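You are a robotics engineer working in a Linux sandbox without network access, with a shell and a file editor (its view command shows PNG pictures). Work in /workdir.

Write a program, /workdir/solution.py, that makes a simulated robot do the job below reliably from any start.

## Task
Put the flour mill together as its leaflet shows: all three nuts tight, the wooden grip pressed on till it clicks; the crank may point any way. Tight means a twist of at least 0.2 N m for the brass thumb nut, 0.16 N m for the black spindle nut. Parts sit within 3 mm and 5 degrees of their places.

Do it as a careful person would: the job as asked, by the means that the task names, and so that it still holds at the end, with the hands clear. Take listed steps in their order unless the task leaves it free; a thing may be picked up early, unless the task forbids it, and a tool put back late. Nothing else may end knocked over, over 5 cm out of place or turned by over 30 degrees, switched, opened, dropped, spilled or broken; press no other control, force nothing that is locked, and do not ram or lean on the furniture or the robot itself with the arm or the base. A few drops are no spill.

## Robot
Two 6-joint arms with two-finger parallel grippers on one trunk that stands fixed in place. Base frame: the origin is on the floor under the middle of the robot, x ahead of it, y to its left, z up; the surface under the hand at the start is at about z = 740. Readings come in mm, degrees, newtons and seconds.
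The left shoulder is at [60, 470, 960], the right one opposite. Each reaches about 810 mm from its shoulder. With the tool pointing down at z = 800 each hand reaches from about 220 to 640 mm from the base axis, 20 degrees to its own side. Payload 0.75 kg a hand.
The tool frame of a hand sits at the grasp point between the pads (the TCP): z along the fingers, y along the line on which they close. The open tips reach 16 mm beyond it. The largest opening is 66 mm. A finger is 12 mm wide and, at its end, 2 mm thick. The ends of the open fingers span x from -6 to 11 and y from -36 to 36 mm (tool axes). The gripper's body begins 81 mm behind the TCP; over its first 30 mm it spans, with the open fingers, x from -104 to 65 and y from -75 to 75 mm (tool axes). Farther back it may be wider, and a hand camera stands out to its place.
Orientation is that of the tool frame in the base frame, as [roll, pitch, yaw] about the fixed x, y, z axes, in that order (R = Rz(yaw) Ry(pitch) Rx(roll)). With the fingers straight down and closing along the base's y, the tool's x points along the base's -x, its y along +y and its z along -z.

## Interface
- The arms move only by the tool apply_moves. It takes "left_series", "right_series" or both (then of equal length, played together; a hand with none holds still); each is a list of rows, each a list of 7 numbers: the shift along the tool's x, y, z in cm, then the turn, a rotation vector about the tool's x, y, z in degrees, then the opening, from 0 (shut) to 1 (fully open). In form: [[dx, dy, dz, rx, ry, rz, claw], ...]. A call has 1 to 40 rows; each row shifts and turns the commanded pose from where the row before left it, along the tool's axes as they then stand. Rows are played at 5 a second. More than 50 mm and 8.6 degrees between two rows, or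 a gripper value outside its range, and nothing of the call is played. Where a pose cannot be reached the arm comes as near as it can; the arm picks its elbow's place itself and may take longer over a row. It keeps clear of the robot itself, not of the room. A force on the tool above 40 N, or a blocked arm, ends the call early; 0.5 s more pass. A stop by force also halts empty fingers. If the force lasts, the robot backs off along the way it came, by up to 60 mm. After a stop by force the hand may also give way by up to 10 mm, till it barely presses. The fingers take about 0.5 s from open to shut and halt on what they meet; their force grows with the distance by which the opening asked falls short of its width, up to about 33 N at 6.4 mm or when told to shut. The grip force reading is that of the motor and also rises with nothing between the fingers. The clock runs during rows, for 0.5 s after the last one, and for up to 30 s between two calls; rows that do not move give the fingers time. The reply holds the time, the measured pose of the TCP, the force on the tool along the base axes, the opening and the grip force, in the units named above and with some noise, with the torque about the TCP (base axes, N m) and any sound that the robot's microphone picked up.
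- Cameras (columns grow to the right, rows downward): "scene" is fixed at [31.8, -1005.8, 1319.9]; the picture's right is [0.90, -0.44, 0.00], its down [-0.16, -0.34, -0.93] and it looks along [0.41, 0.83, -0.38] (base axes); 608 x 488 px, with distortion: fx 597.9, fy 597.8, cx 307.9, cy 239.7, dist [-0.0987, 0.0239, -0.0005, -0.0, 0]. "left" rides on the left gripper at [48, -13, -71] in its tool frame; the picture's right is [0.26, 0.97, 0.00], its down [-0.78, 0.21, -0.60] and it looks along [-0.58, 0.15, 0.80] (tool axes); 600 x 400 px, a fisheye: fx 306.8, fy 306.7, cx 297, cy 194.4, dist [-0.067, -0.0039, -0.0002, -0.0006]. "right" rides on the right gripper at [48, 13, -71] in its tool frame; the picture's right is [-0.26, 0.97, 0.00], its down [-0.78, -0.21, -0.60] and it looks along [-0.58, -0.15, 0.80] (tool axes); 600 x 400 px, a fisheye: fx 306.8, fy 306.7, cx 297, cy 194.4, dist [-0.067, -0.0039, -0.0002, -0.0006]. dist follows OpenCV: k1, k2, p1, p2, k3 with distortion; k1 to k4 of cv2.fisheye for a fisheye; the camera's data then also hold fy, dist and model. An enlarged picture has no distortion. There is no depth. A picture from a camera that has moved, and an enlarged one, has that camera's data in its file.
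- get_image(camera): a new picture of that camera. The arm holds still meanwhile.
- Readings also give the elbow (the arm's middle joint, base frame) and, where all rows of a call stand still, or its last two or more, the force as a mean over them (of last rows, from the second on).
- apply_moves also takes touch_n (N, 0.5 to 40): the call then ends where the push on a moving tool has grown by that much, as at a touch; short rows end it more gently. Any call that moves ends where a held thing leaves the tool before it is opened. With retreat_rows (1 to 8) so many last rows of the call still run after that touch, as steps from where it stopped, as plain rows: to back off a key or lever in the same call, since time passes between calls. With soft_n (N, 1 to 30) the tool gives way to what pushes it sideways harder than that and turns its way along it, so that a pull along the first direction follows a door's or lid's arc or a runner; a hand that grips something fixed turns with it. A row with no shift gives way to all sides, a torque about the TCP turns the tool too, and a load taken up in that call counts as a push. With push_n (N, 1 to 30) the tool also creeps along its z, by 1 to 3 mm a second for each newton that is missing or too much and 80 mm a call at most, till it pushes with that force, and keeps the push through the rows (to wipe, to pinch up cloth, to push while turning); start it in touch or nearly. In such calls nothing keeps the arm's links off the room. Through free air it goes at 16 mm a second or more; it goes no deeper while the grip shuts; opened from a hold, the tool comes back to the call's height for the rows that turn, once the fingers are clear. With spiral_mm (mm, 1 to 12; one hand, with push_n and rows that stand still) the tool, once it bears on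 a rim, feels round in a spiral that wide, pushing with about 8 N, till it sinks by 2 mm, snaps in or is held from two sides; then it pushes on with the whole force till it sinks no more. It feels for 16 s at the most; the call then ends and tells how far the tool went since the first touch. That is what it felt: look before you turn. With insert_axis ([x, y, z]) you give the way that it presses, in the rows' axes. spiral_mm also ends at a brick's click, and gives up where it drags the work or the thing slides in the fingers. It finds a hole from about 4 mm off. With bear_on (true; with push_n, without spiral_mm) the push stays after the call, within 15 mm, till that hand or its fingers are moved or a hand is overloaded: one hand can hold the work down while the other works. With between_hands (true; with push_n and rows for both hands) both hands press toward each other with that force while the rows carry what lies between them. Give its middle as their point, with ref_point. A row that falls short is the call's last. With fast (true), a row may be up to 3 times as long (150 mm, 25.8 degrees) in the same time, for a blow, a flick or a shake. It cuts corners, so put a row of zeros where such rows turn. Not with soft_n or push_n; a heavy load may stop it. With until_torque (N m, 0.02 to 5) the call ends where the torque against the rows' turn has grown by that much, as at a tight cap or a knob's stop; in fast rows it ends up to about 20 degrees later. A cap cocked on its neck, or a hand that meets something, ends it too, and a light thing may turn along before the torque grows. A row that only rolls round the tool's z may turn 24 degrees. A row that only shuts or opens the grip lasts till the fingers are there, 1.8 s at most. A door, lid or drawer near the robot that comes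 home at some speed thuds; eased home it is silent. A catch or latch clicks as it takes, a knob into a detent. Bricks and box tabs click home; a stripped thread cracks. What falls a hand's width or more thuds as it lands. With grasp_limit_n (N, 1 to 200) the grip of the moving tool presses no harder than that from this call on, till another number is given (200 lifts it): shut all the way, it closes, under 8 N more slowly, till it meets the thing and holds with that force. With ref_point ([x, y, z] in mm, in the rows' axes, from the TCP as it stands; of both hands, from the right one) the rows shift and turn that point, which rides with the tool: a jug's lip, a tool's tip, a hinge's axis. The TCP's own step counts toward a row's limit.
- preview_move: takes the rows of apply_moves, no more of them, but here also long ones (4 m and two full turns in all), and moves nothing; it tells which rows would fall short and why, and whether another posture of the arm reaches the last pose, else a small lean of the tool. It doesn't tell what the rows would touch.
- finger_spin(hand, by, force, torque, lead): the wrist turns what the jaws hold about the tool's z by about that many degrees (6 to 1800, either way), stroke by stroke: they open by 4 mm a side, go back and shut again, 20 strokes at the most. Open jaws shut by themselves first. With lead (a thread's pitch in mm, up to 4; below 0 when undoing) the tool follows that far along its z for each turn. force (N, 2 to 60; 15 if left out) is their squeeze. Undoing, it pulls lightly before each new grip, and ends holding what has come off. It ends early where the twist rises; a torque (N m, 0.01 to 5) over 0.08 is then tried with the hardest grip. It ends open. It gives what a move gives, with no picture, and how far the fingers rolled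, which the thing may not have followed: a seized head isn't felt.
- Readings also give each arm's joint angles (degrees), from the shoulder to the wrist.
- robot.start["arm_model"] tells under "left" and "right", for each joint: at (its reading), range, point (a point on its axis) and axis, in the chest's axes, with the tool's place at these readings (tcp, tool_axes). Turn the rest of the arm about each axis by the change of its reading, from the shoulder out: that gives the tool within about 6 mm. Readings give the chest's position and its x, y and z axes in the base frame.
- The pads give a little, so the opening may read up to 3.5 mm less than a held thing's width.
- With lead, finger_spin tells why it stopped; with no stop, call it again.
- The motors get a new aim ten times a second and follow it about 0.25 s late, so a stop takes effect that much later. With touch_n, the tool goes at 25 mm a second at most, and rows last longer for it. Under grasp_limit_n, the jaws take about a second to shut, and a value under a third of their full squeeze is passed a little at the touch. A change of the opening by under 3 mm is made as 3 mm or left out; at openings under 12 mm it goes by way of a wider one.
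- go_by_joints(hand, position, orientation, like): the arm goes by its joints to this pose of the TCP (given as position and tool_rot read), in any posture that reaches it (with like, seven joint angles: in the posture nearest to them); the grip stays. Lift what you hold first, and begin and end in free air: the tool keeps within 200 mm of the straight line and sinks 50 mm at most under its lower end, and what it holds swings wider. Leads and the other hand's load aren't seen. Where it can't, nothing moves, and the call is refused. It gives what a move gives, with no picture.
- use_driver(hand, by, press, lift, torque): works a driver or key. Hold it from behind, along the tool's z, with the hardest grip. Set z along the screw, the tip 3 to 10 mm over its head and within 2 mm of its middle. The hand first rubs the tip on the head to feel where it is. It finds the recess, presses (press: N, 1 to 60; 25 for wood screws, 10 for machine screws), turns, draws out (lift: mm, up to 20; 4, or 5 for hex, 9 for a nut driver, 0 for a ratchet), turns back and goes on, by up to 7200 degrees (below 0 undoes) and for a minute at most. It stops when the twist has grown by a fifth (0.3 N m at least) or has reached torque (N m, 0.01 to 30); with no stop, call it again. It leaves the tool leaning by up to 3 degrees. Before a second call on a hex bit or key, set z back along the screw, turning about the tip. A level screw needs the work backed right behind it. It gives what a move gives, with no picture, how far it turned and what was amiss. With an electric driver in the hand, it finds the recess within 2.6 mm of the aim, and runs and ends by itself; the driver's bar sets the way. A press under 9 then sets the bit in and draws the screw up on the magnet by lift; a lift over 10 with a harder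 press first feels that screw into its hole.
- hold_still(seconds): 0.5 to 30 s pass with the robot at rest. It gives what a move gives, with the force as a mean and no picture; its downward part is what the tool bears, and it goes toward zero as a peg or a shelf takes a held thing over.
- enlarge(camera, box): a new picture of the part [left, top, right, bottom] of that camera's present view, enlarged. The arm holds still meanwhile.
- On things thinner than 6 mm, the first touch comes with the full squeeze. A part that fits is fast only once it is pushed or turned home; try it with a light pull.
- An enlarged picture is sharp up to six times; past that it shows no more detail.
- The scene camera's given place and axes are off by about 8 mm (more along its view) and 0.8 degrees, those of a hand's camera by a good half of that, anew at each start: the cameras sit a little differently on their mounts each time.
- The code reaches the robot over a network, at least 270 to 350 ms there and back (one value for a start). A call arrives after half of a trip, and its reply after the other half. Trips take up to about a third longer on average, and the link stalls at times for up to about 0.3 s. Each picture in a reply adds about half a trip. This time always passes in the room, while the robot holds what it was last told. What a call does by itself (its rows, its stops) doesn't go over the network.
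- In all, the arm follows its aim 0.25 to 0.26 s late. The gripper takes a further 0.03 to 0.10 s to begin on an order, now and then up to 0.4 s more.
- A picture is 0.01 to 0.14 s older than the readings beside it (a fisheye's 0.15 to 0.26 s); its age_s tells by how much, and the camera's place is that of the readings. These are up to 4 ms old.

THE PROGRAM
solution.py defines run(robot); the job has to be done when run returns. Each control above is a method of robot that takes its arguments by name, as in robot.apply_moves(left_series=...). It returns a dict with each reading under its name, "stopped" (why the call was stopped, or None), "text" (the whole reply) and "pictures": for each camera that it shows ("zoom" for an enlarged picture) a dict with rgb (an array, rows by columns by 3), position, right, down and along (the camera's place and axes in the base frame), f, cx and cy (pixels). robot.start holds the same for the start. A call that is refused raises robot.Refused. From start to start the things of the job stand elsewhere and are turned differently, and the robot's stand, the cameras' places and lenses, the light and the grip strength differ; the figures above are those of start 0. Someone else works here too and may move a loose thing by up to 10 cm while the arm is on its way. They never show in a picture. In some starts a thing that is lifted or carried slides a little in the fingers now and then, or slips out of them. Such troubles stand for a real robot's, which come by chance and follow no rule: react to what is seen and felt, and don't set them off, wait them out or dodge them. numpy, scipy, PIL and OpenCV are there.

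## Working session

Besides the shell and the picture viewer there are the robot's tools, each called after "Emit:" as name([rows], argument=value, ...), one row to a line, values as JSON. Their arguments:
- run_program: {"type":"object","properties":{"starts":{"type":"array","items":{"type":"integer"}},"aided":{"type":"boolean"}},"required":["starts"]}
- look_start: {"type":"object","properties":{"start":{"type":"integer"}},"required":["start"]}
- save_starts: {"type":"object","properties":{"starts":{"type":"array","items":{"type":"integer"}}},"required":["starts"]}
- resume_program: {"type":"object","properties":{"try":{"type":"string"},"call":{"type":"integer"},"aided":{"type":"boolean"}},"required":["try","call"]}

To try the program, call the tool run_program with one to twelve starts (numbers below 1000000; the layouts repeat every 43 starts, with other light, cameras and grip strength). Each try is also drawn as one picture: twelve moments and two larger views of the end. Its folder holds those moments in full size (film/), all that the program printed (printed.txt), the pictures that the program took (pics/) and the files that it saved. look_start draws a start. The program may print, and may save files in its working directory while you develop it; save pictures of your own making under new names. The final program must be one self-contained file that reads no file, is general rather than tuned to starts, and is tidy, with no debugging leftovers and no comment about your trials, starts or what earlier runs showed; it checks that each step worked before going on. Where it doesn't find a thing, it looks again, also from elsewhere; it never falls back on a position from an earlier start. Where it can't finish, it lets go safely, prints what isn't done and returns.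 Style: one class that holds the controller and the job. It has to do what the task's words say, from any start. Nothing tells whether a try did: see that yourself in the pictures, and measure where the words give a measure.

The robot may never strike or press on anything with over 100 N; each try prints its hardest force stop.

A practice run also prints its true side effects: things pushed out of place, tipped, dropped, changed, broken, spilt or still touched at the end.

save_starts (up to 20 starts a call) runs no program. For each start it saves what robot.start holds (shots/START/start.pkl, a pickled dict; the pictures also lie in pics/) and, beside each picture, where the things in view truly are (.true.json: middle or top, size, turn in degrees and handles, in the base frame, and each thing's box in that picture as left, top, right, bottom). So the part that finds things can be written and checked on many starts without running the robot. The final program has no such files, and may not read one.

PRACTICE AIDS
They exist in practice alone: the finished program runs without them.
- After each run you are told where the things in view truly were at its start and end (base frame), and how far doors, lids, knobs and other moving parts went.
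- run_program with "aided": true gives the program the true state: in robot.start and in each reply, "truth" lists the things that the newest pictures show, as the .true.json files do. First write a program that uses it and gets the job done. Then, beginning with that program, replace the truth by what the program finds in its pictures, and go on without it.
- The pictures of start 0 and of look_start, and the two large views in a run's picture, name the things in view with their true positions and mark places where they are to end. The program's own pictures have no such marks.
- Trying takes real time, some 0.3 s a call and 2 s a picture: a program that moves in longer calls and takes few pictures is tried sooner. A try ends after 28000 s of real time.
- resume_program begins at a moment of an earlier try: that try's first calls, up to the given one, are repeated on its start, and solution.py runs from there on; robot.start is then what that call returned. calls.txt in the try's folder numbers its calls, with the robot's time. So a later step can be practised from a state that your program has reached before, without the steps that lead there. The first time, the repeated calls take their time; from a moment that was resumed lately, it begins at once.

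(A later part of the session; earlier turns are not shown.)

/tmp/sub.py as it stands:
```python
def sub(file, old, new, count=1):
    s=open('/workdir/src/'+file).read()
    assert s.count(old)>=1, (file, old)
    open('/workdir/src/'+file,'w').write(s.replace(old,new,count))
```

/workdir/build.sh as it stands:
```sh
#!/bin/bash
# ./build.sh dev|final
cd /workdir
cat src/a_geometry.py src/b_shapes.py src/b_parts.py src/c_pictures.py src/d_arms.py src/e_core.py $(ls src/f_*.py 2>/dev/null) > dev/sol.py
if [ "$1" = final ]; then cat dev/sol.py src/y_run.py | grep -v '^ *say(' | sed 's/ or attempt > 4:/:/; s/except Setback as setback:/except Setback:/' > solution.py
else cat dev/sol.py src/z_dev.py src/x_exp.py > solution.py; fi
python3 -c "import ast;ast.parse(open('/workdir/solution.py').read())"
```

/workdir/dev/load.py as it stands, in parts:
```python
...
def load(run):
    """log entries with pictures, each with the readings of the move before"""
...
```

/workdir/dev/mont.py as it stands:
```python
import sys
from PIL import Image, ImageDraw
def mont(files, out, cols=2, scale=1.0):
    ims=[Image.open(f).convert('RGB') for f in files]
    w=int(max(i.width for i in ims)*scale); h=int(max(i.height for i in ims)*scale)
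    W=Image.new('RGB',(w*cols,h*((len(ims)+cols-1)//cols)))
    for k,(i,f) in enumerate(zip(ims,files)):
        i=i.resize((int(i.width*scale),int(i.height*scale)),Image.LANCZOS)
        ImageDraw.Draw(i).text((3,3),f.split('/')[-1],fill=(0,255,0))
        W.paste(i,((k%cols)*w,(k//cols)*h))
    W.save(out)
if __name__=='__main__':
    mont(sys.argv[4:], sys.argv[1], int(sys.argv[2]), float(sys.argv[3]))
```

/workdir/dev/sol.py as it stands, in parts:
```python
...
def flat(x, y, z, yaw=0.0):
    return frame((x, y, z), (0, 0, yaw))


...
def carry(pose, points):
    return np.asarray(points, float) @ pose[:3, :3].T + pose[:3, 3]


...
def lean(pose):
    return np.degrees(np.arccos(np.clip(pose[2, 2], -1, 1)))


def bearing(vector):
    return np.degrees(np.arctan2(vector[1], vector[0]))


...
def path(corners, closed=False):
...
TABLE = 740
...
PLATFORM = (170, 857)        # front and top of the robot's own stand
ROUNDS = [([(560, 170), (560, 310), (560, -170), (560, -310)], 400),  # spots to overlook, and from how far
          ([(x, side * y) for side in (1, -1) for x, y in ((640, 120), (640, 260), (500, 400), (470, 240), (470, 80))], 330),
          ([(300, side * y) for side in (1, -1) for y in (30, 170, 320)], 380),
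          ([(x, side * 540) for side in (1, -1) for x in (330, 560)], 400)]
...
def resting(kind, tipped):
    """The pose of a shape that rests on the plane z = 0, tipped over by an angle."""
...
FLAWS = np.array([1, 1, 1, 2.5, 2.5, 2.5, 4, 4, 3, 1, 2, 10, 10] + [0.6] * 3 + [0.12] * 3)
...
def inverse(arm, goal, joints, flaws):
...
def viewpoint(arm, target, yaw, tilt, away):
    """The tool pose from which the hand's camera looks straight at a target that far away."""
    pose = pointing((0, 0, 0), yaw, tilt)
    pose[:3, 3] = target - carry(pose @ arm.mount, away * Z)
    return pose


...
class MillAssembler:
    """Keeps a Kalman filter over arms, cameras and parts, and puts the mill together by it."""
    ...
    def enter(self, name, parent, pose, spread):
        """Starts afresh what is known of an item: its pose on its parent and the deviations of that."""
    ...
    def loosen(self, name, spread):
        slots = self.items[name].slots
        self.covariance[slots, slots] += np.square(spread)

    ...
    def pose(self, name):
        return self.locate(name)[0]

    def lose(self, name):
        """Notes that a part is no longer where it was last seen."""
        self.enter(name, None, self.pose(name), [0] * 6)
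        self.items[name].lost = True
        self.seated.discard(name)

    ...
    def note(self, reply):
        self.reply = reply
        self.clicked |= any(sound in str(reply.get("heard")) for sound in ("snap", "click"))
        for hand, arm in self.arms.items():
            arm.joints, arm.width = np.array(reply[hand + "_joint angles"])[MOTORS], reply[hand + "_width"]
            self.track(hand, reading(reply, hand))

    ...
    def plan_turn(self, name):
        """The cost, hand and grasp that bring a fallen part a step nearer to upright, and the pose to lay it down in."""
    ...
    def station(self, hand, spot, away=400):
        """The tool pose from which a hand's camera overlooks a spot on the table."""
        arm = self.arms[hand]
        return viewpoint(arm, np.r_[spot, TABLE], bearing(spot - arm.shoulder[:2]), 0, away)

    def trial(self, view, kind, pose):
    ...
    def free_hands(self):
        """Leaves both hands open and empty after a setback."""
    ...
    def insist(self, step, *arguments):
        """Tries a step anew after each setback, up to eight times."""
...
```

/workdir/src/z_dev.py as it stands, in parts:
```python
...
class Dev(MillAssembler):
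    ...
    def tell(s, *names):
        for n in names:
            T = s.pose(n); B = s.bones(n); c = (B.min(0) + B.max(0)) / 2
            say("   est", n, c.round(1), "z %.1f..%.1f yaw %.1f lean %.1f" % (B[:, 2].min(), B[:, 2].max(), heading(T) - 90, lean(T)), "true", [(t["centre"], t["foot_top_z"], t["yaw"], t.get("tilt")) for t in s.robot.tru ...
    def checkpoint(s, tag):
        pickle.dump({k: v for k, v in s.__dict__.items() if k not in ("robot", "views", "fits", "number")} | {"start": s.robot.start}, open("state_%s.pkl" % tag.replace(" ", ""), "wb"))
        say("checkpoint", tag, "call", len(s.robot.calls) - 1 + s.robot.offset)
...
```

```bash
cd /workdir; cat src/c_pictures.py; cat src/f_1_plan.py
```

```text
# ---------------------------------------------------------------- pictures

BLURS = (1.5, 2, 3, 4, 6, 8, 12)
SCATTER = np.vstack([np.zeros(6), np.random.default_rng(0).normal(size=(4000, 6))])


def camera_pose(picture):
    pose = np.eye(4)
    pose[:3, :3] = Rotation.from_matrix(np.c_[picture["right"], picture["down"], picture["along"]]).as_matrix()
    pose[:3, 3] = picture["position"]
    return pose


def make_view(picture, camera):
    return Record(camera=camera, rgb=np.asarray(picture["rgb"], np.float32), blurred={}, grains={},
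                  f=np.array([picture["f"], picture.get("fy", picture["f"])], np.float32),
                  centre=np.array([picture["cx"], picture["cy"]], np.float32),
                  model=picture.get("model"), dist=np.array(picture.get("dist", ()), np.float32))


def project(view, points):
    """Pixels of points given in the camera's frame."""
    x, y, z = points[..., 0], points[..., 1], points[..., 2]
    if view.model == "fisheye":
        off = np.hypot(x, y) + 1e-6
        angle = np.arctan2(off, z)
        scale = angle / off * (1 + angle ** 2 * np.polyval(view.dist[::-1], angle ** 2))
    else:
        scale = 1 / np.maximum(z, 1e-2)
        if view.model:
            square = np.minimum((x * x + y * y) * scale * scale, 1)
            scale = scale * (1 + square * (view.dist[0] + square * view.dist[1]))
    return points[..., :2] * scale[..., None] * view.f + view.centre


def inside(view, pixels, border):
    height, width = view.rgb.shape[:2]
    u, v = pixels[..., 0], pixels[..., 1]
    within = (u > border) & (v > border) & (u < width - 1 - border) & (v < height - 1 - border)
    if view.model == "fisheye":
        within &= np.hypot(u - view.centre[0], v - view.centre[1]) < 0.95 * view.f[0]
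    return within


def read(image, pixels):
    pixels = pixels.astype(np.float32).reshape(len(pixels), -1, 2)
    return cv2.remap(image, pixels, None, cv2.INTER_LINEAR, borderMode=cv2.BORDER_REPLICATE)


def normals(view, pose, points, tangents):
    pixels = project(view, carry(pose, points))
    along = project(view, carry(pose, points + 0.5 * tangents)) - pixels
    step = norm(along, axis=-1)
    return pixels, along[..., ::-1] * [1, -1] / (step[..., None] + 1e-9), step


def visible(view, model, pose, others, spacing=4.0):
    """Edge samples in plain sight; others are (shape, pose, margin), all poses in the camera's frame."""
    points, tangents = outline(model, inv(pose)[:3, 3])
    pixels, _, step = normals(view, pose, points, tangents)
    step = np.where(inside(view, pixels, 4) & (carry(pose, points)[:, 2] > 5), np.minimum(step, spacing), 0)
    keep = np.diff(np.floor(np.cumsum(step) / spacing), prepend=0) > 0
    points, tangents = points[keep], tangents[keep]
    for other, place, margin in [(model, pose, -0.3), *others]:
        into = inv(place)
        keep = ~hidden(other, carry(into @ pose, points), into[:3, 3], margin)
        points, tangents = points[keep], tangents[keep]
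    return points, tangents


def blurred(view, blur):
    if blur not in view.blurred:
        view.blurred[blur] = cv2.GaussianBlur(view.rgb, (0, 0), blur)
    return view.blurred[blur]


def grain(view, blur):
    """Edge directions as (cos, sin) of the double angle, near unit length on any clear edge."""
    if blur not in view.grains:
        image = np.log(blurred(view, blur) + 25)
        dx, dy = (cv2.Sobel(image, -1, *order, scale=blur / 8) for order in ((1, 0), (0, 1)))
        xx, yy, xy = (dx * dx).sum(-1), (dy * dy).sum(-1), (dx * dy).sum(-1)
        view.grains[blur] = np.dstack([xx - yy, 2 * xy]) / (xx + yy + 0.035 ** 2)[..., None]
    return view.grains[blur]


def agreement(view, poses, points, tangents, blur):
    """For each of many poses, how well the picture's edges run along the samples (1 at best)."""
    field, scores = grain(view, blur), []
    points, ahead = points.astype(np.float32), (points + tangents).astype(np.float32)
    for first in range(0, len(poses), 1000):
        batch = np.asarray(poses[first:first + 1000], np.float32)
        turn, shift = batch[:, :3, :3].transpose(0, 2, 1), batch[:, None, :3, 3]
        pixels = project(view, points @ turn + shift)
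        along = project(view, ahead @ turn + shift) - pixels
        seen = read(field, pixels)
        u, v = along[..., 0], along[..., 1]
        score = (seen[..., 0] * (v * v - u * u) - 2 * seen[..., 1] * u * v) / (u * u + v * v + 1e-9)
        scores.append((score * inside(view, pixels, 1)).mean(1))
    return np.concatenate(scores)


def nearest_edges(view, pixels, normal, reach):
    """Offsets along the normals to the likeliest edge within reach, and how clear each is (0 to 1)."""
    blur = max(1, round(reach / 5))
    across = np.arange(-reach - blur, reach + blur + 0.01, blur / 2)
    grid = (pixels[:, None, None] + across[:, None, None] * normal[:, None, None]
            + np.arange(-3, 4, 1.5)[:, None] * (normal[:, ::-1] * [1, -1])[:, None, None])
    profile = read(blurred(view, blur), grid).reshape(len(pixels), len(across), -1, 3).mean(2)
    slope = norm(profile[:, 2:] - profile[:, :-2], axis=-1)
    clear = slope / (slope + 1.5 + 0.02 * profile[:, 1:-1].mean(-1))
    peak = (slope[:, 1:-1] >= slope[:, :-2]) & (slope[:, 1:-1] > slope[:, 2:])
    worth = peak * clear[:, 1:-1] ** 2 * np.exp(-0.5 * (across[2:-2] / reach * 1.2) ** 2)
    row, best = np.arange(len(pixels)), worth.argmax(1) + 1
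    before, top, after = slope[row, best - 1], slope[row, best], slope[row, best + 1]
    between = (0.5 * (before - after) / (before - 2 * top + after - 1e-9)).clip(-1, 1)
    return across[best + 1] + between * blur / 2, np.where(worth.max(1) > 0, clear[row, best], 0)


def slopes(view, pose, points, tangents):
    """The samples' pixels and normals, and how far a nudge of the pose moves each along its normal."""
    pixels, normal, _ = normals(view, pose, points, tangents)
    spots = carry(pose, points)
    pull = np.array([((project(view, spots + 0.1 * axis) - pixels) * normal).sum(-1) for axis in np.eye(3)]).T / 0.1
    return pixels, normal, np.c_[pull, np.radians(np.cross(spots - pose[:3, 3], pull))]


def peaks(scores, places, count, apart):
    """Indices of the best scores whose places lie some way apart."""
    order, found = np.argsort(-scores)[:3000], []
    while len(order) and len(found) < count:
        found.append(order[0])
        order = order[norm(places[order] - places[order[0]], axis=1) > apart]
    return found


def align(view, model, pose, others, covariance):
    """Fits a shape to the picture's edges, round a pose in the camera's frame whose nudge has this covariance.

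    The nudge is basis @ unknowns, where the unknowns had unit variance and now have the covariance given back.
    """
    points, tangents = visible(view, model, pose, others)
    if len(points) < 12:
        return None
    basis = np.linalg.cholesky(covariance + np.diag([0.03] * 3 + [0.01] * 3) ** 2)
    effects = slopes(view, pose, points, tangents)[2] @ basis
    powers, axes = np.linalg.eigh(effects.T @ effects / len(points))
    basis, spans = basis @ axes, np.sqrt(np.maximum(powers, 1e-9))
    few = slice(None, None, len(points) // 100 + 1)
    blurs = [blur for blur in BLURS if np.prod(2 * np.floor(3 * spans / blur + 0.3) + 1) > 2000]
    blurs = BLURS[:len(blurs) + 1][::-1]
    pool = SCATTER * np.minimum(1.3, 3 * spans / blurs[0])
    for blur in (blurs[0], *blurs):
        scores = agreement(view, nudges(pose, pool @ basis.T), points[few], tangents[few], blur) - 0.006 * (pool ** 2).sum(1)
        seeds = pool[peaks(scores, pool * spans, 12, 1.5 * blur)]
        pool = (seeds[:, None] + SCATTER[:120] * np.minimum(0.7, 0.6 * blur / spans)).reshape(-1, 6)
    fits = [refine(view, model, pose, others, basis, seed, 8) for seed in seeds[:3]]
    best = max(fits, key=merit)
    return max([best] + [refine(view, model, pose, others, basis, best.unknowns, reach) for reach in (8, 24)], key=merit)


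def merit(fit):
    return fit.score - 0.006 * fit.unknowns @ fit.unknowns


def refine(view, model, pose, others, basis, unknowns, reach):
    scale = view.f[0] / norm(pose[:3, 3])
    finest, noise = max(2.0, 0.55 * scale), np.hypot(0.5, 0.12 * scale)
    for number, reach in enumerate(np.geomspace(max(reach, 1.5 * finest), finest, 5)):
        placed = nudge(pose, basis @ unknowns)
        if number in (0, 3):
            points, tangents = visible(view, model, placed, others)
        if len(points) < 12:
            return Record(score=0.0, count=0, unknowns=unknowns, basis=basis, covariance=np.eye(6), pose=placed)
        pixels, normal, rows = slopes(view, placed, points, tangents)
        offsets, clear = nearest_edges(view, pixels, normal, reach)
        rows, change = rows @ basis, np.zeros(6)
        for width in np.array([0.7, 0.5, 0.4, 0.4]) * reach:
            weights = (clear / noise / (1 + ((offsets - rows @ change) / width) ** 2)) ** 2 / max(1, len(points) / 80)
            information = np.eye(6) + rows.T @ (weights[:, None] * rows)
            change = np.linalg.solve(information, rows.T @ (weights * offsets) - unknowns)
        unknowns = unknowns + change
    placed = nudge(pose, basis @ unknowns)
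    score = agreement(view, [placed], points, tangents, 1.5 if scale < 4 else 2)[0]
    return Record(score=score, count=len(points), unknowns=unknowns, basis=basis, covariance=inv(information), pose=placed)


def sweep(view, model, rest, period, camera, allowed, others):
    """Likely poses of a shape anywhere in an enlarged picture that allowed(spots) permits, the best first.

    The shape lies as the pose rest has it, but for a level shift and a turn that repeats every period degrees.
    """
    eye, into, level = camera[:3, 3], inv(camera), rest[2, 3]
    height, width = view.rgb.shape[:2]

    def ground(pixels):
        rays = np.c_[(pixels - view.centre) / view.f, np.ones(len(pixels))] @ camera[:3, :3].T
        return eye + rays * ((level - eye[2]) / np.minimum(rays[:, 2], -0.05))[:, None]

    def polished(pose):
        points, tangents = visible(view, model, into @ pose, others, 7)
        share = len(points) / max(len(visible(view, model, into @ pose, [], 7)[0]), 1)
        if len(points) < 8:
            return 0, pose
        for size in (blur, blur / 2):
            batch = nudges(pose, SCATTER[:150] * [size / scale, size / scale, 2, 0.5, 0.5, 50 * size / radius * bool(period)])
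            score = agreement(view, into @ batch, points, tangents, max(size / 2, 1.5))
            pose = batch[score.argmax()]
        return score.max() * share ** 0.3, pose

    middle = ground(np.array([[width / 2, height / 2]]))[0]
    scale = view.f[0] / norm(middle - eye)
    radius = scale * norm(carry(rest, skeleton(model))[:, :2], axis=1).max()
    blur = min(BLURS[1:], key=lambda size: abs(np.log(size * 13 / radius)))
    spots = ground(np.mgrid[0:width:1.3 * blur, 0:height:1.3 * blur].reshape(2, -1).T)
    spots = spots[allowed(spots)]
    poses, scores = [np.zeros((0, 4, 4))], [[]]
    for turn in np.arange(0, period or 1, np.degrees(1.5 * blur / radius)) if len(spots) else ():
        points, tangents = visible(view, model, into @ flat(*middle[:2], 0, bearing(middle - eye) + turn) @ rest, [])
        few = slice(None, None, len(points) // 70 + 1)
        batch = nudges(rest, np.c_[spots[:, :2], 0 * spots, bearing((spots - eye).T) + turn])
        score = agreement(view, into @ batch, points[few], tangents[few], blur)
        best = np.argsort(-score)[:600 if period < 90 else 100]
        poses.append(batch[best])
        scores.append(score[best])
    poses = np.concatenate(poses)
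    places = np.c_[poses[:, :2, 3], poses[:, :2, 1] * (30 if period > 90 else 0)]
    found = [polished(pose) for pose in poses[peaks(np.concatenate(scores), places, 30, 8)]]
    return [pose for score, pose in sorted(found, key=lambda pair: -pair[0]) if score > 0.25]

    # ------------------------------------------------------------ planning

    def bones(self, name):
        return carry(self.pose(name), BONES[PARTS[name].kind])

    def obstacles(self, near, but=()):
        """The parts round a point, as their points in the base frame and their solids."""
        names = [name for name in self.parts() if name not in but and self.items[name].parent not in HANDS
                 and norm(self.bones(name)[:, :2] - near[:2], axis=1).min() < 200]
        return Record(points=np.vstack([np.zeros((1, 3)), *map(self.bones, names)]),
                      solids=[(self.model(name), inv(self.pose(name))) for name in names])

    def choose(self, hand, options, width, obstacles, floor):
        """The cheapest of (cost, tool poses, tag) once reach and clearance are counted in, as (cost, tag)."""
        arm, model, best = self.arms[hand], gripper(round(width)), (np.inf, None)
        corners = np.vstack([solid.corners for solid in model.solids])
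        ground = np.select([corners[:, 2] > -40, np.arange(len(corners)) < 32], [np.inf, 6], -5)

        def awkward(pose):
            swing, (straight, roll) = abs(wrap(facing(pose) - outward(arm, pose))), wrist_state(arm, pose)
            return (swing * (0.03 + 0.001 * (180 - lean(pose))) + 5 * max(abs(roll) - 150, swing - 160, 0)
                    + max(overreach(arm, pose) + 15, 0) ** 2 / 25 + max(straight + 5, 0) ** 2 / 3
                    + 3 * max(-np.sign(arm.shoulder[1]) * pose[1, 3] - 90, 0))

        def cramped(pose):
            """A cost for each finger and one for the rest of the hand."""
            spots, points = carry(pose, corners), carry(inv(pose), obstacles.points)
            gaps = np.min([spots[:, 2] - floor + ground, (spots[:, ::2] - PLATFORM).max(1) + 2,
                           *(distance(solid, carry(into, spots), True) for solid, into in obstacles.solids)], 0)
            rooms = np.array([min(distance(shape(solids=solids), points).min(), own.min())
                              for solids, own in zip((model.solids[:1], model.solids[1:2], model.solids[2:]), np.split(gaps, [16, 32]))])
            return 0.15 * (12 - rooms).clip(0) ** 2 + 30 * (2.5 - rooms).clip(0)

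        for cost, poses, tag in sorted(((cost + max(map(awkward, poses)), poses, tag) for cost, poses, tag in options),
                                       key=lambda option: option[0]):
            if cost >= best[0]:
                break
            worst = 0
            for pose in poses:
                worst = np.maximum(worst, cramped(pose))
                if cost + worst.sum() >= best[0]:
                    break
            else:
                best = cost + worst.sum(), tag
        return best

    def seat(self, name, yaw, out=0.0):
        """Where a part belongs, turned by yaw, or that far out along its way."""
        part = PARTS[name]
        return self.pose(part.on) @ flat(*(part.seat + out * part.way), yaw)

    def plan_place(self, name, hand, grasp):
        """The best yaw of the seat for this grasp, and how far above the seat the fingers have to let go."""
        part = PARTS[name]
        options = [(0.4 * drop, [self.seat(name, yaw, out) @ grasp for out in (drop, drop + 20, drop + 45, part.gates[0] + 8)
                                 if out <= part.gates[0] + 8], (yaw, drop))
                   for yaw in np.arange(0, 360, part.keyed or 10) for drop in range(0, part.drop + 1, 4)]
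        return self.choose(hand, options, part.width + 6, self.obstacles(self.pose("body")[:3, 3], [name]), self.pose("body")[2, 3])

    def plan_pick(self, name):
        """The hand, and the tool's pose in the part's frame, that suit both the picking and the placing best."""
        part, pose, plans = PARTS[name], self.pose(name), []
        obstacles = self.obstacles(pose[:3, 3], [name])
        for hand in HANDS:
            for tilt in part.tilts:
                for yaw in part.yaws:
                    grasp = pointing(part.spot + rise(tilt) * Z, yaw, tilt) @ frame(-PAD)
                    turns = [flat(0, 0, 0, turn) @ grasp for turn in np.arange(0, 360, 10 if part.width > 50 else part.period or 10)]
                    cost, turned_grasp = self.choose(hand, [(0.35 * tilt, [pose @ turn], turn) for turn in turns],
                                                     min(part.width + 20, 66), obstacles, self.bones(name)[:, 2].min())
                    plans.append((cost, hand, turned_grasp))
        best = (np.inf, None, None)
        for cost, hand, grasp in sorted(plans, key=lambda plan: plan[0]):
            if cost < best[0]:
                best = min(best, (cost + self.plan_place(name, hand, grasp)[0], hand, grasp), key=lambda plan: plan[0])
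        return best

    def plan_lay(self, name, hand, grasp, leans):
        """The cost and pose for laying a part down on the free strip of the table, tipped by the first of two angles if that can be."""
        part, shoulder, options = PARTS[name], self.arms[hand].shoulder, []
        sites = [np.array([x, np.copysign(y, shoulder[1]), TABLE]) for x, y in SITES]
        obstacles = self.obstacles(sites[0], [name])
        for (rank, site), tipped, swing in product(enumerate(sites), leans, range(-180, 180, 30)):
            place = flat(0, 0, 0, bearing(site - shoulder) + swing) @ resting(part.kind, tipped)
            place = flat(*site - carry(place @ grasp, PAD) * [1, 1, 0]) @ place
            if (lean(place @ grasp) > 119 and (tipped % 180 == 0 or abs(swing) == 90)
                    and norm(obstacles.points[:, :2] - site[:2], axis=1).min() > 70):
                options.append((150 * (tipped != leans[0]) + 3 * rank, [place @ grasp], place))
        return self.choose(hand, options, part.width + 8, obstacles, TABLE)

    def plan_turn(self, name):
        """The cost, hand and grasp that bring a fallen part a step nearer to upright, and the pose to lay it down in."""
        part, pose, bones, plans = PARTS[name], self.pose(name), BONES[PARTS[name].kind], [(np.inf, None, None, None)]
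        step = np.argmin(np.abs(np.array(part.rests) - lean(pose)))
        tipped, obstacles = part.rests[step], self.obstacles(pose[:3, 3], [name])
        turns = ([(flat(0, 0, 0, turn), 0) for turn in range(0, 360, 15)] if tipped == 180 else
                 [(flat(0, 0, 0, bearing(-pose[2]) + roll), abs(roll)) for roll in (0, -12, 12, -25, 25)])
        for hand, tilt, way, y, low in product(HANDS, np.arange(tipped - 60, min(tipped + 46, 181), 15), (1, -1),
                                               {part.spot[1], -part.spot[1]}, [part.spot[2], *np.arange(20, part.spot[2] - 10, 20)]):
            z = low + rise(tilt)
            spot = min(abs(y) + part.width / 2 - 11, 0), y, z if tilt <= 90 else bones[:, 2].max() + 2.5 - z
            grasp = pointing(spot, 90 - 90 * way, way * tilt) @ frame(-PAD)
            if distance(gripper(part.width + 8), carry(inv(grasp), bones)).min() > 0:
                tools = [(0.3 * abs(tipped - tilt) + 2 * roll, flat(0, 0, 0.2 * roll) @ pose @ turn @ grasp, turn) for turn, roll in turns]
                cost, (tool, turn) = self.choose(hand, [(cost, [tool], (tool, turn)) for cost, tool, turn in tools],
                                                 min(part.width + 20, 66), obstacles, self.bones(name)[:, 2].min())
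                if cost < min(plan[0] for plan in plans):
                    more, place = self.plan_lay(name, hand, grasp, part.rests[step - 1:step + 1])
                    if place is not None:
                        plans.append((cost + more, hand, inv(pose) @ tool, place @ inv(turn)))
        return min(plans, key=lambda plan: plan[0])

    def flight(self, hand, goal):
        """Waypoints that take a hand and its load to a goal, over all that stands on the way."""
        arm, start = self.arms[hand], self.pose(hand)
        load = carry(self.items[arm.held].pose, BONES[PARTS[arm.held].kind]) if arm.held else np.zeros((0, 3))
        load = np.vstack([load, [0, 0, 16]])
        hang = max(-(load @ pose[2, :3]).min() for pose in (start, goal))
        span = max(norm((load @ pose[:2, :3].T), axis=1).max() for pose in (start, goal))
        share = np.linspace(0, 1, int(norm(gap(goal, start)[:2]) / 30) + 2)
        spots = start[:3, 3] + share[:, None] * (goal - start)[:3, 3]
        tops = np.vstack([self.bones(name) for name in self.parts() if name != arm.held] + [np.zeros(3)])
        aside, lowest = norm(tops[:, :2] - spots[:, None, :2], axis=2), TABLE + (45 if arm.held else 106)
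        needs = (tops[:, 2] - 1.2 * np.maximum(aside - max(span + 45, 110), 0)).max(1).clip(lowest) + hang + 20
        spots[:, 2] = np.maximum(spots[:, 2], needs)
        for k in range(1, len(spots) - 1):
            spots[k, 2] = max(spots[k, 2], min(spots[:k, 2].max(), spots[k:, 2].max()))
        return [blend(arm, start, goal, part, spot) for part, spot in zip(share, spots)] + [goal]

    def travel(self, hand, goal, also=None):
        """Takes a hand to a goal while the other may go to its own."""
        goals = {hand: goal} if also is None else {hand: goal, other(hand): also}
        if not self.move({hand: self.flight(hand, goal) for hand, goal in goals.items()}):
            self.check_hold(hand)
            if self.reply["stopped"]:
                raise Setback("the way was blocked")

    def post(self, hand):
        """Where an idle hand waits, with its camera on the mill."""
        centre, arm = self.pose("body")[:3, 3], self.arms[hand]
        return viewpoint(arm, centre + 150 * Z, bearing(centre - arm.shoulder), 30, 310)
```

```bash
cd /workdir/runs/048_start24/pics; python3 /workdir/dev/mont.py /tmp/m.png 3 0.66 333_zoom.png 348_zoom.png 392_zoom.png 393_zoom.png 396_zoom.png 400_zoom.png; ls | grep png | awk -F_ '$1+0>=330 && $1+0<=460' | sort -n | tr '\n' ' '
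```

```text
330_zoom.png 331_zoom.png 333_zoom.png 334_zoom.png 335_zoom.png 336_zoom.png 337_zoom.png 338_zoom.png 339_zoom.png 340_zoom.png 341_zoom.png 342_zoom.png 344_zoom.png 345_zoom.png 346_zoom.png 348_zoom.png 349_zoom.png 350_zoom.png 351_zoom.png 352_zoom.png 353_zoom.png 354_zoom.png 355_zoom.png 357_zoom.png 358_zoom.png 359_zoom.png 360_zoom.png 362_zoom.png 363_zoom.png 364_zoom.png 365_zoom.png 366_zoom.png 367_zoom.png 368_zoom.png 370_zoom.png 371_zoom.png 372_zoom.png 374_zoom.png 375_zoom.png 376_zoom.png 377_zoom.png 378_zoom.png 379_zoom.png 380_zoom.png 381_zoom.png 383_zoom.png 385_zoom.png 386_zoom.png 388_zoom.png 389_zoom.png 390_zoom.png 392_zoom.png 393_zoom.png 394_zoom.png 396_zoom.png 397_zoom.png 400_zoom.png 401_zoom.png 403_zoom.png 404_zoom.png 405_zoom.png 406_zoom.png 408_zoom.png 409_zoom.png 410_zoom.png 412_zoom.png 413_zoom.png 414_zoom.png 416_zoom.png 417_zoom.png 418_zoom.png 420_zoom.png 421_zoom.png 423_zoom.png 424_zoom.png 425_zoom.png 426_zoom.png 428_zoom.png 429_zoom.png 430_zoom.png 432_zoom.png 433_zoom.png 434_zoom.png 436_zoom.png 437_zoom.png 439_zoom.png 440_zoom.png 441_zoom.png 444_zoom.png 445_zoom.png 447_zoom.png 448_zoom.png 449_zoom.png 451_zoom.png 453_zoom.png 455_zoom.png 456_zoom.png 458_zoom.png 459_zoom.png 
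```

View /tmp/m.png

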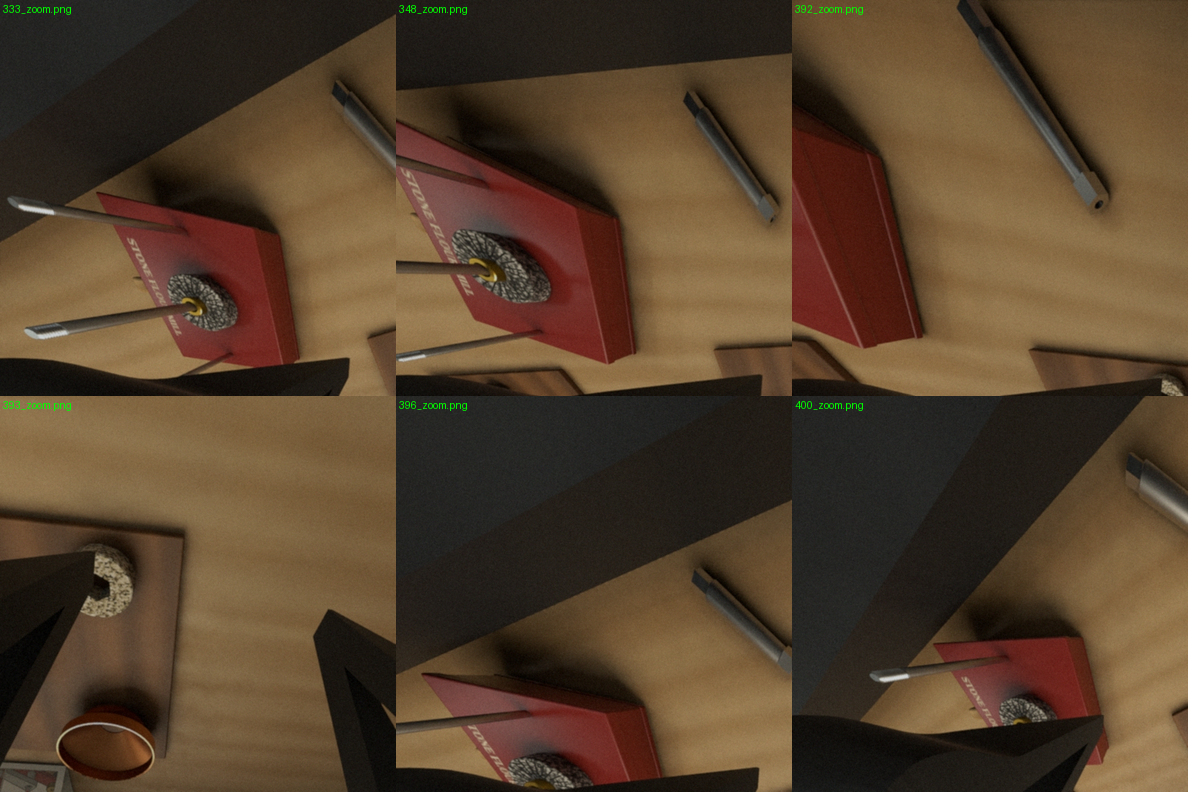

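```bash
cd /workdir/runs/048_start24/pics; python3 /workdir/dev/mont.py /tmp/m.png 4 0.5 429_zoom.png 430_zoom.png 432_zoom.png 433_zoom.png 434_zoom.png 436_zoom.png 437_zoom.png 439_zoom.png
```

```text
(no output)
```

View /tmp/m.png

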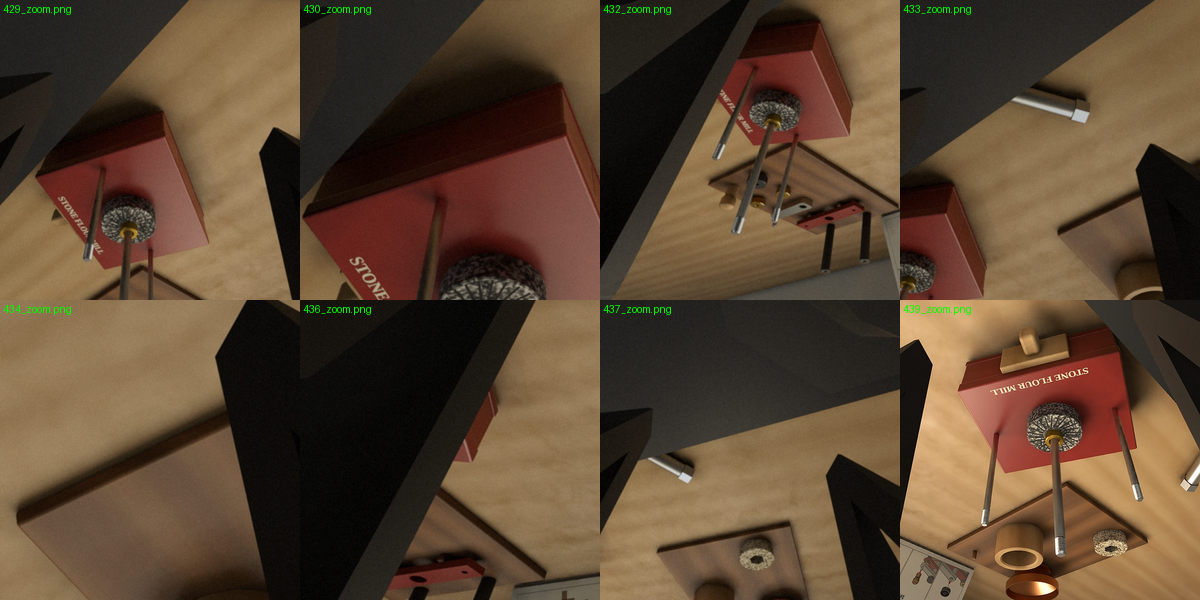

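```bash
cd /workdir; cat /tmp/sub.py; python3 - <<'EOF'
import sys; sys.path.insert(0,'/tmp')
from sub import sub
sub('f_2_find.py','''        """The tool pose from which a hand's camera overlooks a spot on the table."""
        arm = self.arms[hand]
        return viewpoint(arm, np.r_[spot, TABLE], bearing(spot - arm.shoulder[:2]), 0, away)
''','''        """The tool pose from which a hand's camera overlooks a spot on the table, steeply enough to see past the stand."""
        arm = self.arms[hand]
        poses = [viewpoint(arm, np.r_[spot, TABLE], bearing(spot - arm.shoulder[:2]), tilt, away) for tilt in (0, -10, -20)]
        return next((pose for pose in poses if (pose @ arm.mount)[0, 3] > PLATFORM[0]), poses[-1])
''')
EOF
./build.sh dev; cat > /tmp/t11.py <<'EOF'
import sys,pickle,time; sys.path.insert(0,'/workdir/dev')
from sol import *
import sol
sol.say=lambda *a:None
np.set_printoptions(precision=1,suppress=True,linewidth=200)
st=pickle.load(open('/workdir/runs/047_start91/state_bush.pkl','rb'))
start=st.pop('start'); print(start['arm_model']['left']['range'])
j=MillAssembler.__new__(MillAssembler); j.__dict__.update(st)
for spots,away in ROUNDS[2:]+[([(200,200),(200,400),(230,100)],340)]:
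    for s in spots:
        if s[1]<0: continue
        p=j.station('left',np.array(s,float),away); a=j.arms['left']
        print(s,p[:3,3],'cam',(p@a.mount)[:3,3],'q',inverse(a,p,a.rest,0*FLAWS))
j.fallen.add('shaft')
for (x,y,yaw) in [(222,234,-129),(222,234,51),(222,234,0),(222,234,90),(240,234,180),(200,300,90),(260,234,-129)]:
    j.enter('shaft',None,flat(x,y,TABLE,yaw)@resting('shaft',90),[1]*6)
    t=time.time(); c,h,g,p=j.plan_turn('shaft')
    print(x,y,yaw,'top at',carry(j.pose('shaft'),96*Z),'cost %.0f'%c,h, None if h is None else ((j.pose('shaft')@g)[:3,3],180-lean(j.pose('shaft')@g),lean(p)),'%.1fs'%(time.time()-t))
EOF
timeout 500 python3 /tmp/t11.py
```

```text
def sub(file, old, new, count=1):
    s=open('/workdir/src/'+file).read()
    assert s.count(old)>=1, (file, old)
    open('/workdir/src/'+file,'w').write(s.replace(old,new,count))
[[-175.0, 175.0], [-104.0, 70.0], [0.0, 0.0], [2.0, 178.0], [-175.0, 175.0], [-105.0, 126.0], [-175.0, 175.0]]
(300, 30) [ 199.3  120.8 1000.3] cam [ 171.2  144.9 1078.6] q [67.7 10.7 88.2  1.1 91.1  6.2]
(300, 170) [ 214.5  205.  1018.6] cam [ 191.4  212.8 1101.6] q [ 58.3   3.7  95.8   2.4 100.5   6.9]
(300, 320) [ 207.7  324.7 1018.6] cam [ 183.4  324.4 1101.6] q [ 41.5 -14.9 116.2   3.3  98.5   9.3]
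(330, 540) [ 209.9  459.3 1018.1] cam [ 179.7  437.9 1096.4] q [  0.7 -33.3 128.7   2.6  94.2  15.1]
(560, 540) [385.7 467.2 990.2] cam [ 340.3  447.6 1061.2] q [  0.5  -4.6 108.9   0.   75.8   8.4]
(200, 200) [133.3 244.3 980.5] cam [ 112.2  256.5 1063.6] q [ 69.9  -7.3 116.1   2.5  91.1   6.9]
(200, 400) [119.9 396.6 980.5] cam [  95.7  394.1 1063.6] q [ 40.7 -36.9 139.9   4.8  96.5  13.8]
(230, 100) [165.5 147.5 980.5] cam [ 145.   160.6 1063.6] q [70.8 11.2 93.1  1.9 95.6  5.3]
222 234 -129 top at [191.8 196.7 751.7] cost 166 left (array([236.1, 251.4, 762.1]), np.float64(14.999999999999972), np.float64(90.0)) 0.8s
222 234 51 top at [252.2 271.3 751.7] cost 14 left (array([238.6, 254.5, 762. ]), np.float64(30.00000000000003), np.float64(0.0)) 1.0s
222 234 0 top at [270.  234.  751.7] cost 22 left (array([252.3, 234. , 759.3]), np.float64(45.0), np.float64(1.2074182697257333e-06)) 0.7s
222 234 90 top at [222.  282.  751.7] cost 62 left (array([226.4, 260.3, 766. ]), np.float64(38.28990413174853), np.float64(0.0)) 1.4s
240 234 180 top at [192.  234.  751.7] cost 154 left (array([263. , 234. , 762.7]), np.float64(0.0), np.float64(90.0)) 1.2s
200 300 90 top at [200.  348.  751.7] cost 205 left (array([204.6, 277. , 766.6]), np.float64(25.0), np.float64(90.0)) 1.0s
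260 234 -129 top at [229.8 196.7 751.7] cost 69 left (array([260.7, 227.9, 766. ]), np.float64(38.28990413174853), np.float64(0.0)) 0.9s
```

```bash
cd /workdir; sed -i 's/for tilt in (0, -10, -20)\]/for tilt in range(0, -41, -10)]/' src/f_2_find.py; grep -n "range(0, -41" src/f_2_find.py; ./build.sh dev; timeout 300 python3 /tmp/t11.py | head -9; cat src/x_drop.txt
```

```text
7:        poses = [viewpoint(arm, np.r_[spot, TABLE], bearing(spot - arm.shoulder[:2]), tilt, away) for tilt in range(0, -41, -10)]
[[-175.0, 175.0], [-104.0, 70.0], [0.0, 0.0], [2.0, 178.0], [-175.0, 175.0], [-105.0, 126.0], [-175.0, 175.0]]
(300, 30) [ 199.3  120.8 1000.3] cam [ 171.2  144.9 1078.6] q [67.7 10.7 88.2  1.1 91.1  6.2]
(300, 170) [ 214.5  205.  1018.6] cam [ 191.4  212.8 1101.6] q [ 58.3   3.7  95.8   2.4 100.5   6.9]
(300, 320) [ 207.7  324.7 1018.6] cam [ 183.4  324.4 1101.6] q [ 41.5 -14.9 116.2   3.3  98.5   9.3]
(330, 540) [ 209.9  459.3 1018.1] cam [ 179.7  437.9 1096.4] q [  0.7 -33.3 128.7   2.6  94.2  15.1]
(560, 540) [385.7 467.2 990.2] cam [ 340.3  447.6 1061.2] q [  0.5  -4.6 108.9   0.   75.8   8.4]
(200, 200) [173.1 167.6 990. ] cam [ 165.6  153.4 1075. ] q [ 67.6  20.5  84.4   3.5 115.    5.2]
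(200, 400) [197.3 357.9 990. ] cam [ 199.6  342.1 1075. ] q [ 33.9  -5.7 119.5   4.9 105.9   6.9]
(230, 100) [201.6  68.9 990. ] cam [ 193.5   55.1 1075. ] q [ 69.4  44.8  42.8   3.5 132.3   5.4]
def experiment(s):
    s.calibrate()
    s.insist(s.survey)
    say("note missing", s.missing(PARTS))
    s.insist(s.fetch_mill, BENCH); s.checkpoint("body")
    seed = int(abs(s.robot.start["left_position"][0]) * 10); rng = np.random.default_rng(seed)
    big = list(rng.permutation(["casing", "grey stone", "hopper", "crank", "bridge", "drawer", "bush"]))
    for n in [str(rng.choice(["thumb nut 1", "spindle nut"])), "flip", str(rng.choice(["shaft", "pillar 1"])), "grip", *map(str, big[:2])]:
        try:
            if n == "flip":
                n = str(rng.choice(["thumb nut 2", "spindle nut"]))
                if not s.known(n): s.recover(n)
                s.stand_up(n)
                H = BONES[PARTS[n].kind][:, 2].max()
                s.items[n].pose = s.pose(n) @ frame((0, 0, H), (0, 180, 0)); look = s.look; s.look = lambda c, m, *a: True if m == n else look(c, m, *a)
                try: s.stand_up(n)
                finally: del s.look
                s.lose(n)
            else:
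                if not s.known(n): s.recover(n)
                s.stand_up(n)
                cost, hand, grasp = s.plan_pick(n); s.grasp(n, cost, hand, grasp); s.lift(n, hand)
                tilt = rng.uniform(20, 60) * (n not in big or n == "bush") + rng.uniform(0, 25) * (n in big)
                T = flat(-rng.uniform(0, 60), -np.sign(s.pose(hand)[1, 3]) * rng.uniform(0, 50), rng.uniform(70, 110)) @ s.pose(hand)
                s.move({hand: [flat(0, 0, 90) @ s.pose(hand), T @ frame(turn=(0, tilt * (1 if lean(T) < 165 else rng.choice([-1, 1])), 0))]})
                s.squeeze(**{hand: 66}); s.arms[hand].held = None; s.lose(n)
                s.robot.hold_still(seconds=2)
            say("note dropped", n, s.pose(n)[:3, 3].round())
            s.checkpoint("drop" + n)
            def step():
                if not s.known(n): s.recover(n); s.tell(n)
                s.stand_up(n)
                cost, hand, grasp = s.plan_pick(n); s.grasp(n, cost, hand, grasp); s.lift(n, hand); s.tell(n); s.set_down(hand)
            s.insist(step)
            say("note recovered", n)
        except Setback as e:
            say("note FAILED", n, e); s.free_hands()
    print("all done")
```

Emit:
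run_program(starts=[24], aided=true)

```text
start 24: the program ran to its end; ended at 1950 s after 917 calls; force stops 0; side effects: none; picture: runs/049_start24/film.png
truly, at the start (base frame, mm): red mill body middle [538.0, 16.0, 835.0], turned -119.0 degrees; flour drawer middle [500.0, -155.0, 767.0], turned -90.0 degrees; grey millstone middle [432.0, 199.0, 759.0], turned -90.0 degrees; brass bush middle [512.0, 329.0, 754.0], turned -90.0 degrees; drive shaft middle [646.0, 183.0, 798.0], turned -90.0 degrees; beige millstone middle [432.0, 309.0, 760.0], turned -90.0 degrees; wooden stone casing middle [542.0, 197.0, 771.0], turned -90.0 degrees; copper hopper middle [619.0, 310.0, 770.0], turned -90.0 degrees; black pillar middle [677.0, -180.0, 791.0], turned -90.0 degrees; black pillar middle [677.0, -280.0, 791.0], turned -90.0 degrees; red bridge bar middle [620.0, -230.0, 762.0], turned -90.0 degrees; mill crank middle [558.0, -278.0, 765.0], turned -90.0 degrees; brass thumb nut middle [500.0, -235.0, 757.0], turned -90.0 degrees; brass thumb nut middle [500.0, -305.0, 757.0], turned -90.0 degrees; black spindle nut middle [440.0, -235.0, 758.0], turned -90.0 degrees; wooden crank grip middle [440.0, -305.0, 770.0], turned -90.0 degrees
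truly, at the end (base frame, mm): red mill body middle [293.0, -2.0, 835.0], turned -27.0 degrees; flour drawer middle [279.0, -28.0, 768.0], turned -27.0 degrees; grey millstone middle [293.0, -1.0, 804.0], turned -117.0 degrees; brass bush middle [292.0, -1.0, 817.0], turned -142.0 degrees; drive shaft middle [293.0, -2.0, 870.0], turned -159.0 degrees; beige millstone middle [293.0, -1.0, 823.0], turned -98.0 degrees; wooden stone casing middle [293.0, -2.0, 816.0], turned -93.0 degrees; copper hopper middle [293.0, -3.0, 854.0], turned -114.0 degrees; black pillar middle [236.0, 27.0, 836.0], turned -132.0 degrees; black pillar middle [350.0, -31.0, 836.0], turned -54.0 degrees; red bridge bar middle [292.0, -1.0, 881.0], turned 153.0 degrees; mill crank middle [258.0, -15.0, 919.0], turned -160.0 degrees; brass thumb nut middle [350.0, -31.0, 892.0], turned -63.0 degrees; brass thumb nut middle [236.0, 28.0, 892.0], turned -44.0 degrees; black spindle nut middle [293.0, -2.0, 927.0], turned -32.0 degrees; wooden crank grip middle [221.0, -28.0, 933.0], turned -45.0 degrees
all done
```

```bash
cd /workdir; grep "^note" runs/049_start24/log.txt; n=$(grep -n "^> grasp.* shaft" runs/049_start24/log.txt | head -1 | cut -d: -f1); sed -n "$((n-1)),$((n+48))p" runs/049_start24/log.txt | cut -c1-220
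```

```text
note survey drawer [ 516. -158.  769.] off by 16
note missing []
   plan shaft left cost 16.3 tilt 25 swing 25 place 4.0 [290   0] 1.4s
> grasp #228 t548 shaft 16.29440413230588 left
   #229 left  to [649. 182. 924.] err [ 3.7 -1.6  0.4  0.6 -0.6  0.2] F [-1.  1.  2.] w 65.5
   #229 right to [ 175. -167.  980.] err [-0.8 -0.2 -6.2 -0.9  0.5 -0.3] F [-1. -4. -1.] w 66.1
   v107 left  shaft         ok  0.77 n 418 u1.5 [-9.9 -0.4  0.4 -0.  -0.1 -0.5] 0.4s
   #231 left  to [642. 179. 874.] err [ -2.4   1.3 -12.3   0.6   0.9  -0. ] F [ 17. -10.  -2.] w 65.5
   v108 left  shaft         JLT 0.77 n 530 u6.1 [ 5.2  2.8 -4.6  0.3 -0.2  0.2] 0.7s
   #233 squeeze {'left': 38} [(38.6, 0.0)]
   #234 left  to [647. 182. 830.] err [-1.9 -0.3  3.1  0.1  0.3 -0.2] F [-9.  6.  2.] w 38.6
   #235 left  to [647. 182. 830.] err [ 1.3 -1.   1.8 -0.2 -0.5  0.1] F [-12.   8.   0.] w 38.6
   #236 left  to [647. 182. 830.] err [ 0.4 -0.1 -1.1 -0.   0.1 -0.1] F [-9.  5.  2.] w 38.6
   #237 squeeze {'left': 0} [(16.8, 32.8)]
   #238 left  to [648. 182. 854.] err [ 0.8 -0.5 -4.6  0.1  0.3 -0.1] F [ 3. -1. -5.] w 16.8
   v109 left  shaft         ok  0.73 n 440 u1.3 [ 1.3  0.1 -0.1  0.2 -0.1  0. ] 0.7s
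> place #239 t577 shaft left
   v110 right body          ok  0.80 n 881 u0.7 [-0.1 -0.1 -0.   0.   0.   0. ] 0.2s
   #241 left  to [ 296.    2. 1025.] err [ 0.2  0.7  1.2  0.1 -1.   0.3] F [ 5. -9.  1.] w 16.8
> pass_gate #241 t585 shaft left 107
   v111 left  shaft         ok  0.69 n 364 u0.6 [ 0.   0.   0.  -0.  -0.1  0.2] 0.6s
   v111 left  body          ok  0.81 n 399 u1.5 [-0.4  1.2 -0.4  0.1  0.1 -0. ] 0.2s
   v111 left  grey stone    ok  0.74 n  54 u1.5 [-0.1  0.2  0.1  0.   0.  -0.1] 0.1s
   v111 left  bush          ok  0.82 n  89 u1.3 [-0.1 -0.   0.1 -0.1 -0.   0. ] 0.1s
   v112 right shaft         ok  0.65 n 225 u2.7 [ 0.1 -0.4  0.3  0.3  0.3 -0.1] 0.2s
   v112 right body          ok  0.81 n 109 u0.7 [-0.  -0.1  0.  -0.  -0.  -0. ] 0.1s
   v112 right grey stone    hidden
   v112 right bush          hidden
   #244 left  to [ 295.    3. 1013.] err [-1.4 -1.   5.4 -0.2 -0.3  0.1] F [ 0. -2.  3.] w 16.8
   v113 left  shaft         ok  0.70 n 359 u0.6 [ 0.   0.   0.  -0.1 -0.1  0.1] 0.6s
   v113 left  body          ok  0.81 n 403 u1.3 [-0.5 -0.1 -0.   0.   0.  -0. ] 0.1s
   v113 left  grey stone    ok  0.74 n  63 u0.7 [-0.   0.1 -0.   0.   0.  -0. ] 0.1s
   v113 left  bush          ok  0.79 n 122 u1.1 [-0.1  0.   0.  -0.   0.  -0. ] 0.1s
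   v114 right shaft         ok  0.69 n 229 u1.8 [ 0.1  0.  -0.2  0.2  0.1 -0.1] 0.1s
   v114 right body          ok  0.81 n 117 u0.7 [ 0.1 -0.1  0.  -0.  -0.  -0. ] 0.1s
   v114 right grey stone    hidden
   v114 right bush          hidden
   #247 left  to [ 295.    3. 1011.] err [ 0.8 -2.   3.4 -0.3  0.1 -0.1] F [ 0. -0.  2.] w 16.8
   #248 left  to [ 295.    3. 1011.] err [ 0.2  0.3 -1.8  0.2  0.2 -0.1] F [ 3. -8. -0.] w 16.8
   miss [-1.8   0.59] [ 0.03  0.59 -1.8   0.21  0.15 -0.15]
   #249 left  to [ 295.    3. 1001.] err [-0.2  0.8 -0.8  0.  -0.1 -0.1] F [ 1.  2. -1.] w 16.8 strain [ 0.   0.  -0.  -0.  -0.1  0.1]
   v115 left  shaft         JLT 0.71 n 445 u0.2 [ 0.2 -0.6  0.4 -0.9 -0.4 -0.1] 0.6s
   gate 107 lag 98.2 98.6
   #251 left  to [295.   2. 900.] err [-0.2 -0.2  2.8  0.1 -0.1 -0.1] F [-0.  0.  4.] w 16.8 strain [ 0.   0.2  0.3  0.2 -0.6  0. ]
   out 0.7873180494620079
   #252 left  to [295.   2. 903.] err [-0.1  0.3  0.1  0.2  0.1  0.1] F [-2.  5.  1.] w 16.8
   #253 squeeze {'left': 25} [(24.9, 0.1)]
   #254 left  to [294.   3. 967.] err [ 1.5  0.7  1.3 -0.2 -0.2  0.1] F [ 0. -2. -5.] w 24.9
   #255 squeeze {'left': 66} [(65.8, 0.2)]
   #256 left  to [174. 164. 979.] err [ 0.7 -1.1  2.3 -1.2 -0.3  0.3] F [ 3. -6. -0.] w 65.8
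> inspect #256 t614 shaft 4.787318049462008
   v116 left  body          ok  0.70 n1166 u1.7 [ 0.9 -0.7 -0.3 -0.  -0.   0.2] 1.0s
```

```bash
cd /workdir; echo "/workdir/runs/049_start24/state_bush.pkl 265" > resume.txt; cat > src/x_exp.py <<'EOF'
def experiment(s):
    r = s.robot.robot.start
    print({k: r[k] for k in ("t", "stopped", "left_position", "left_tool_rot", "left_width", "left_wrist_force")}, r.get("heard"))
    s.note(r)
    for h, a in s.arms.items(): a.slack, a.strain = np.zeros((2, 6))
    s.arms["left"].opening = 0
    s.enter("shaft", None, flat(300, 0, 900), [1] * 6); s.lose("shaft"); s.loosen("body", [3, 3, 0, 0, 0, 2])
    s.free_hands(); s.checkpoint("lost")
    s.insist(s.mount, "shaft"); s.tell("shaft"); print("all done")
EOF
./build.sh dev
```

```text
(no output)
```

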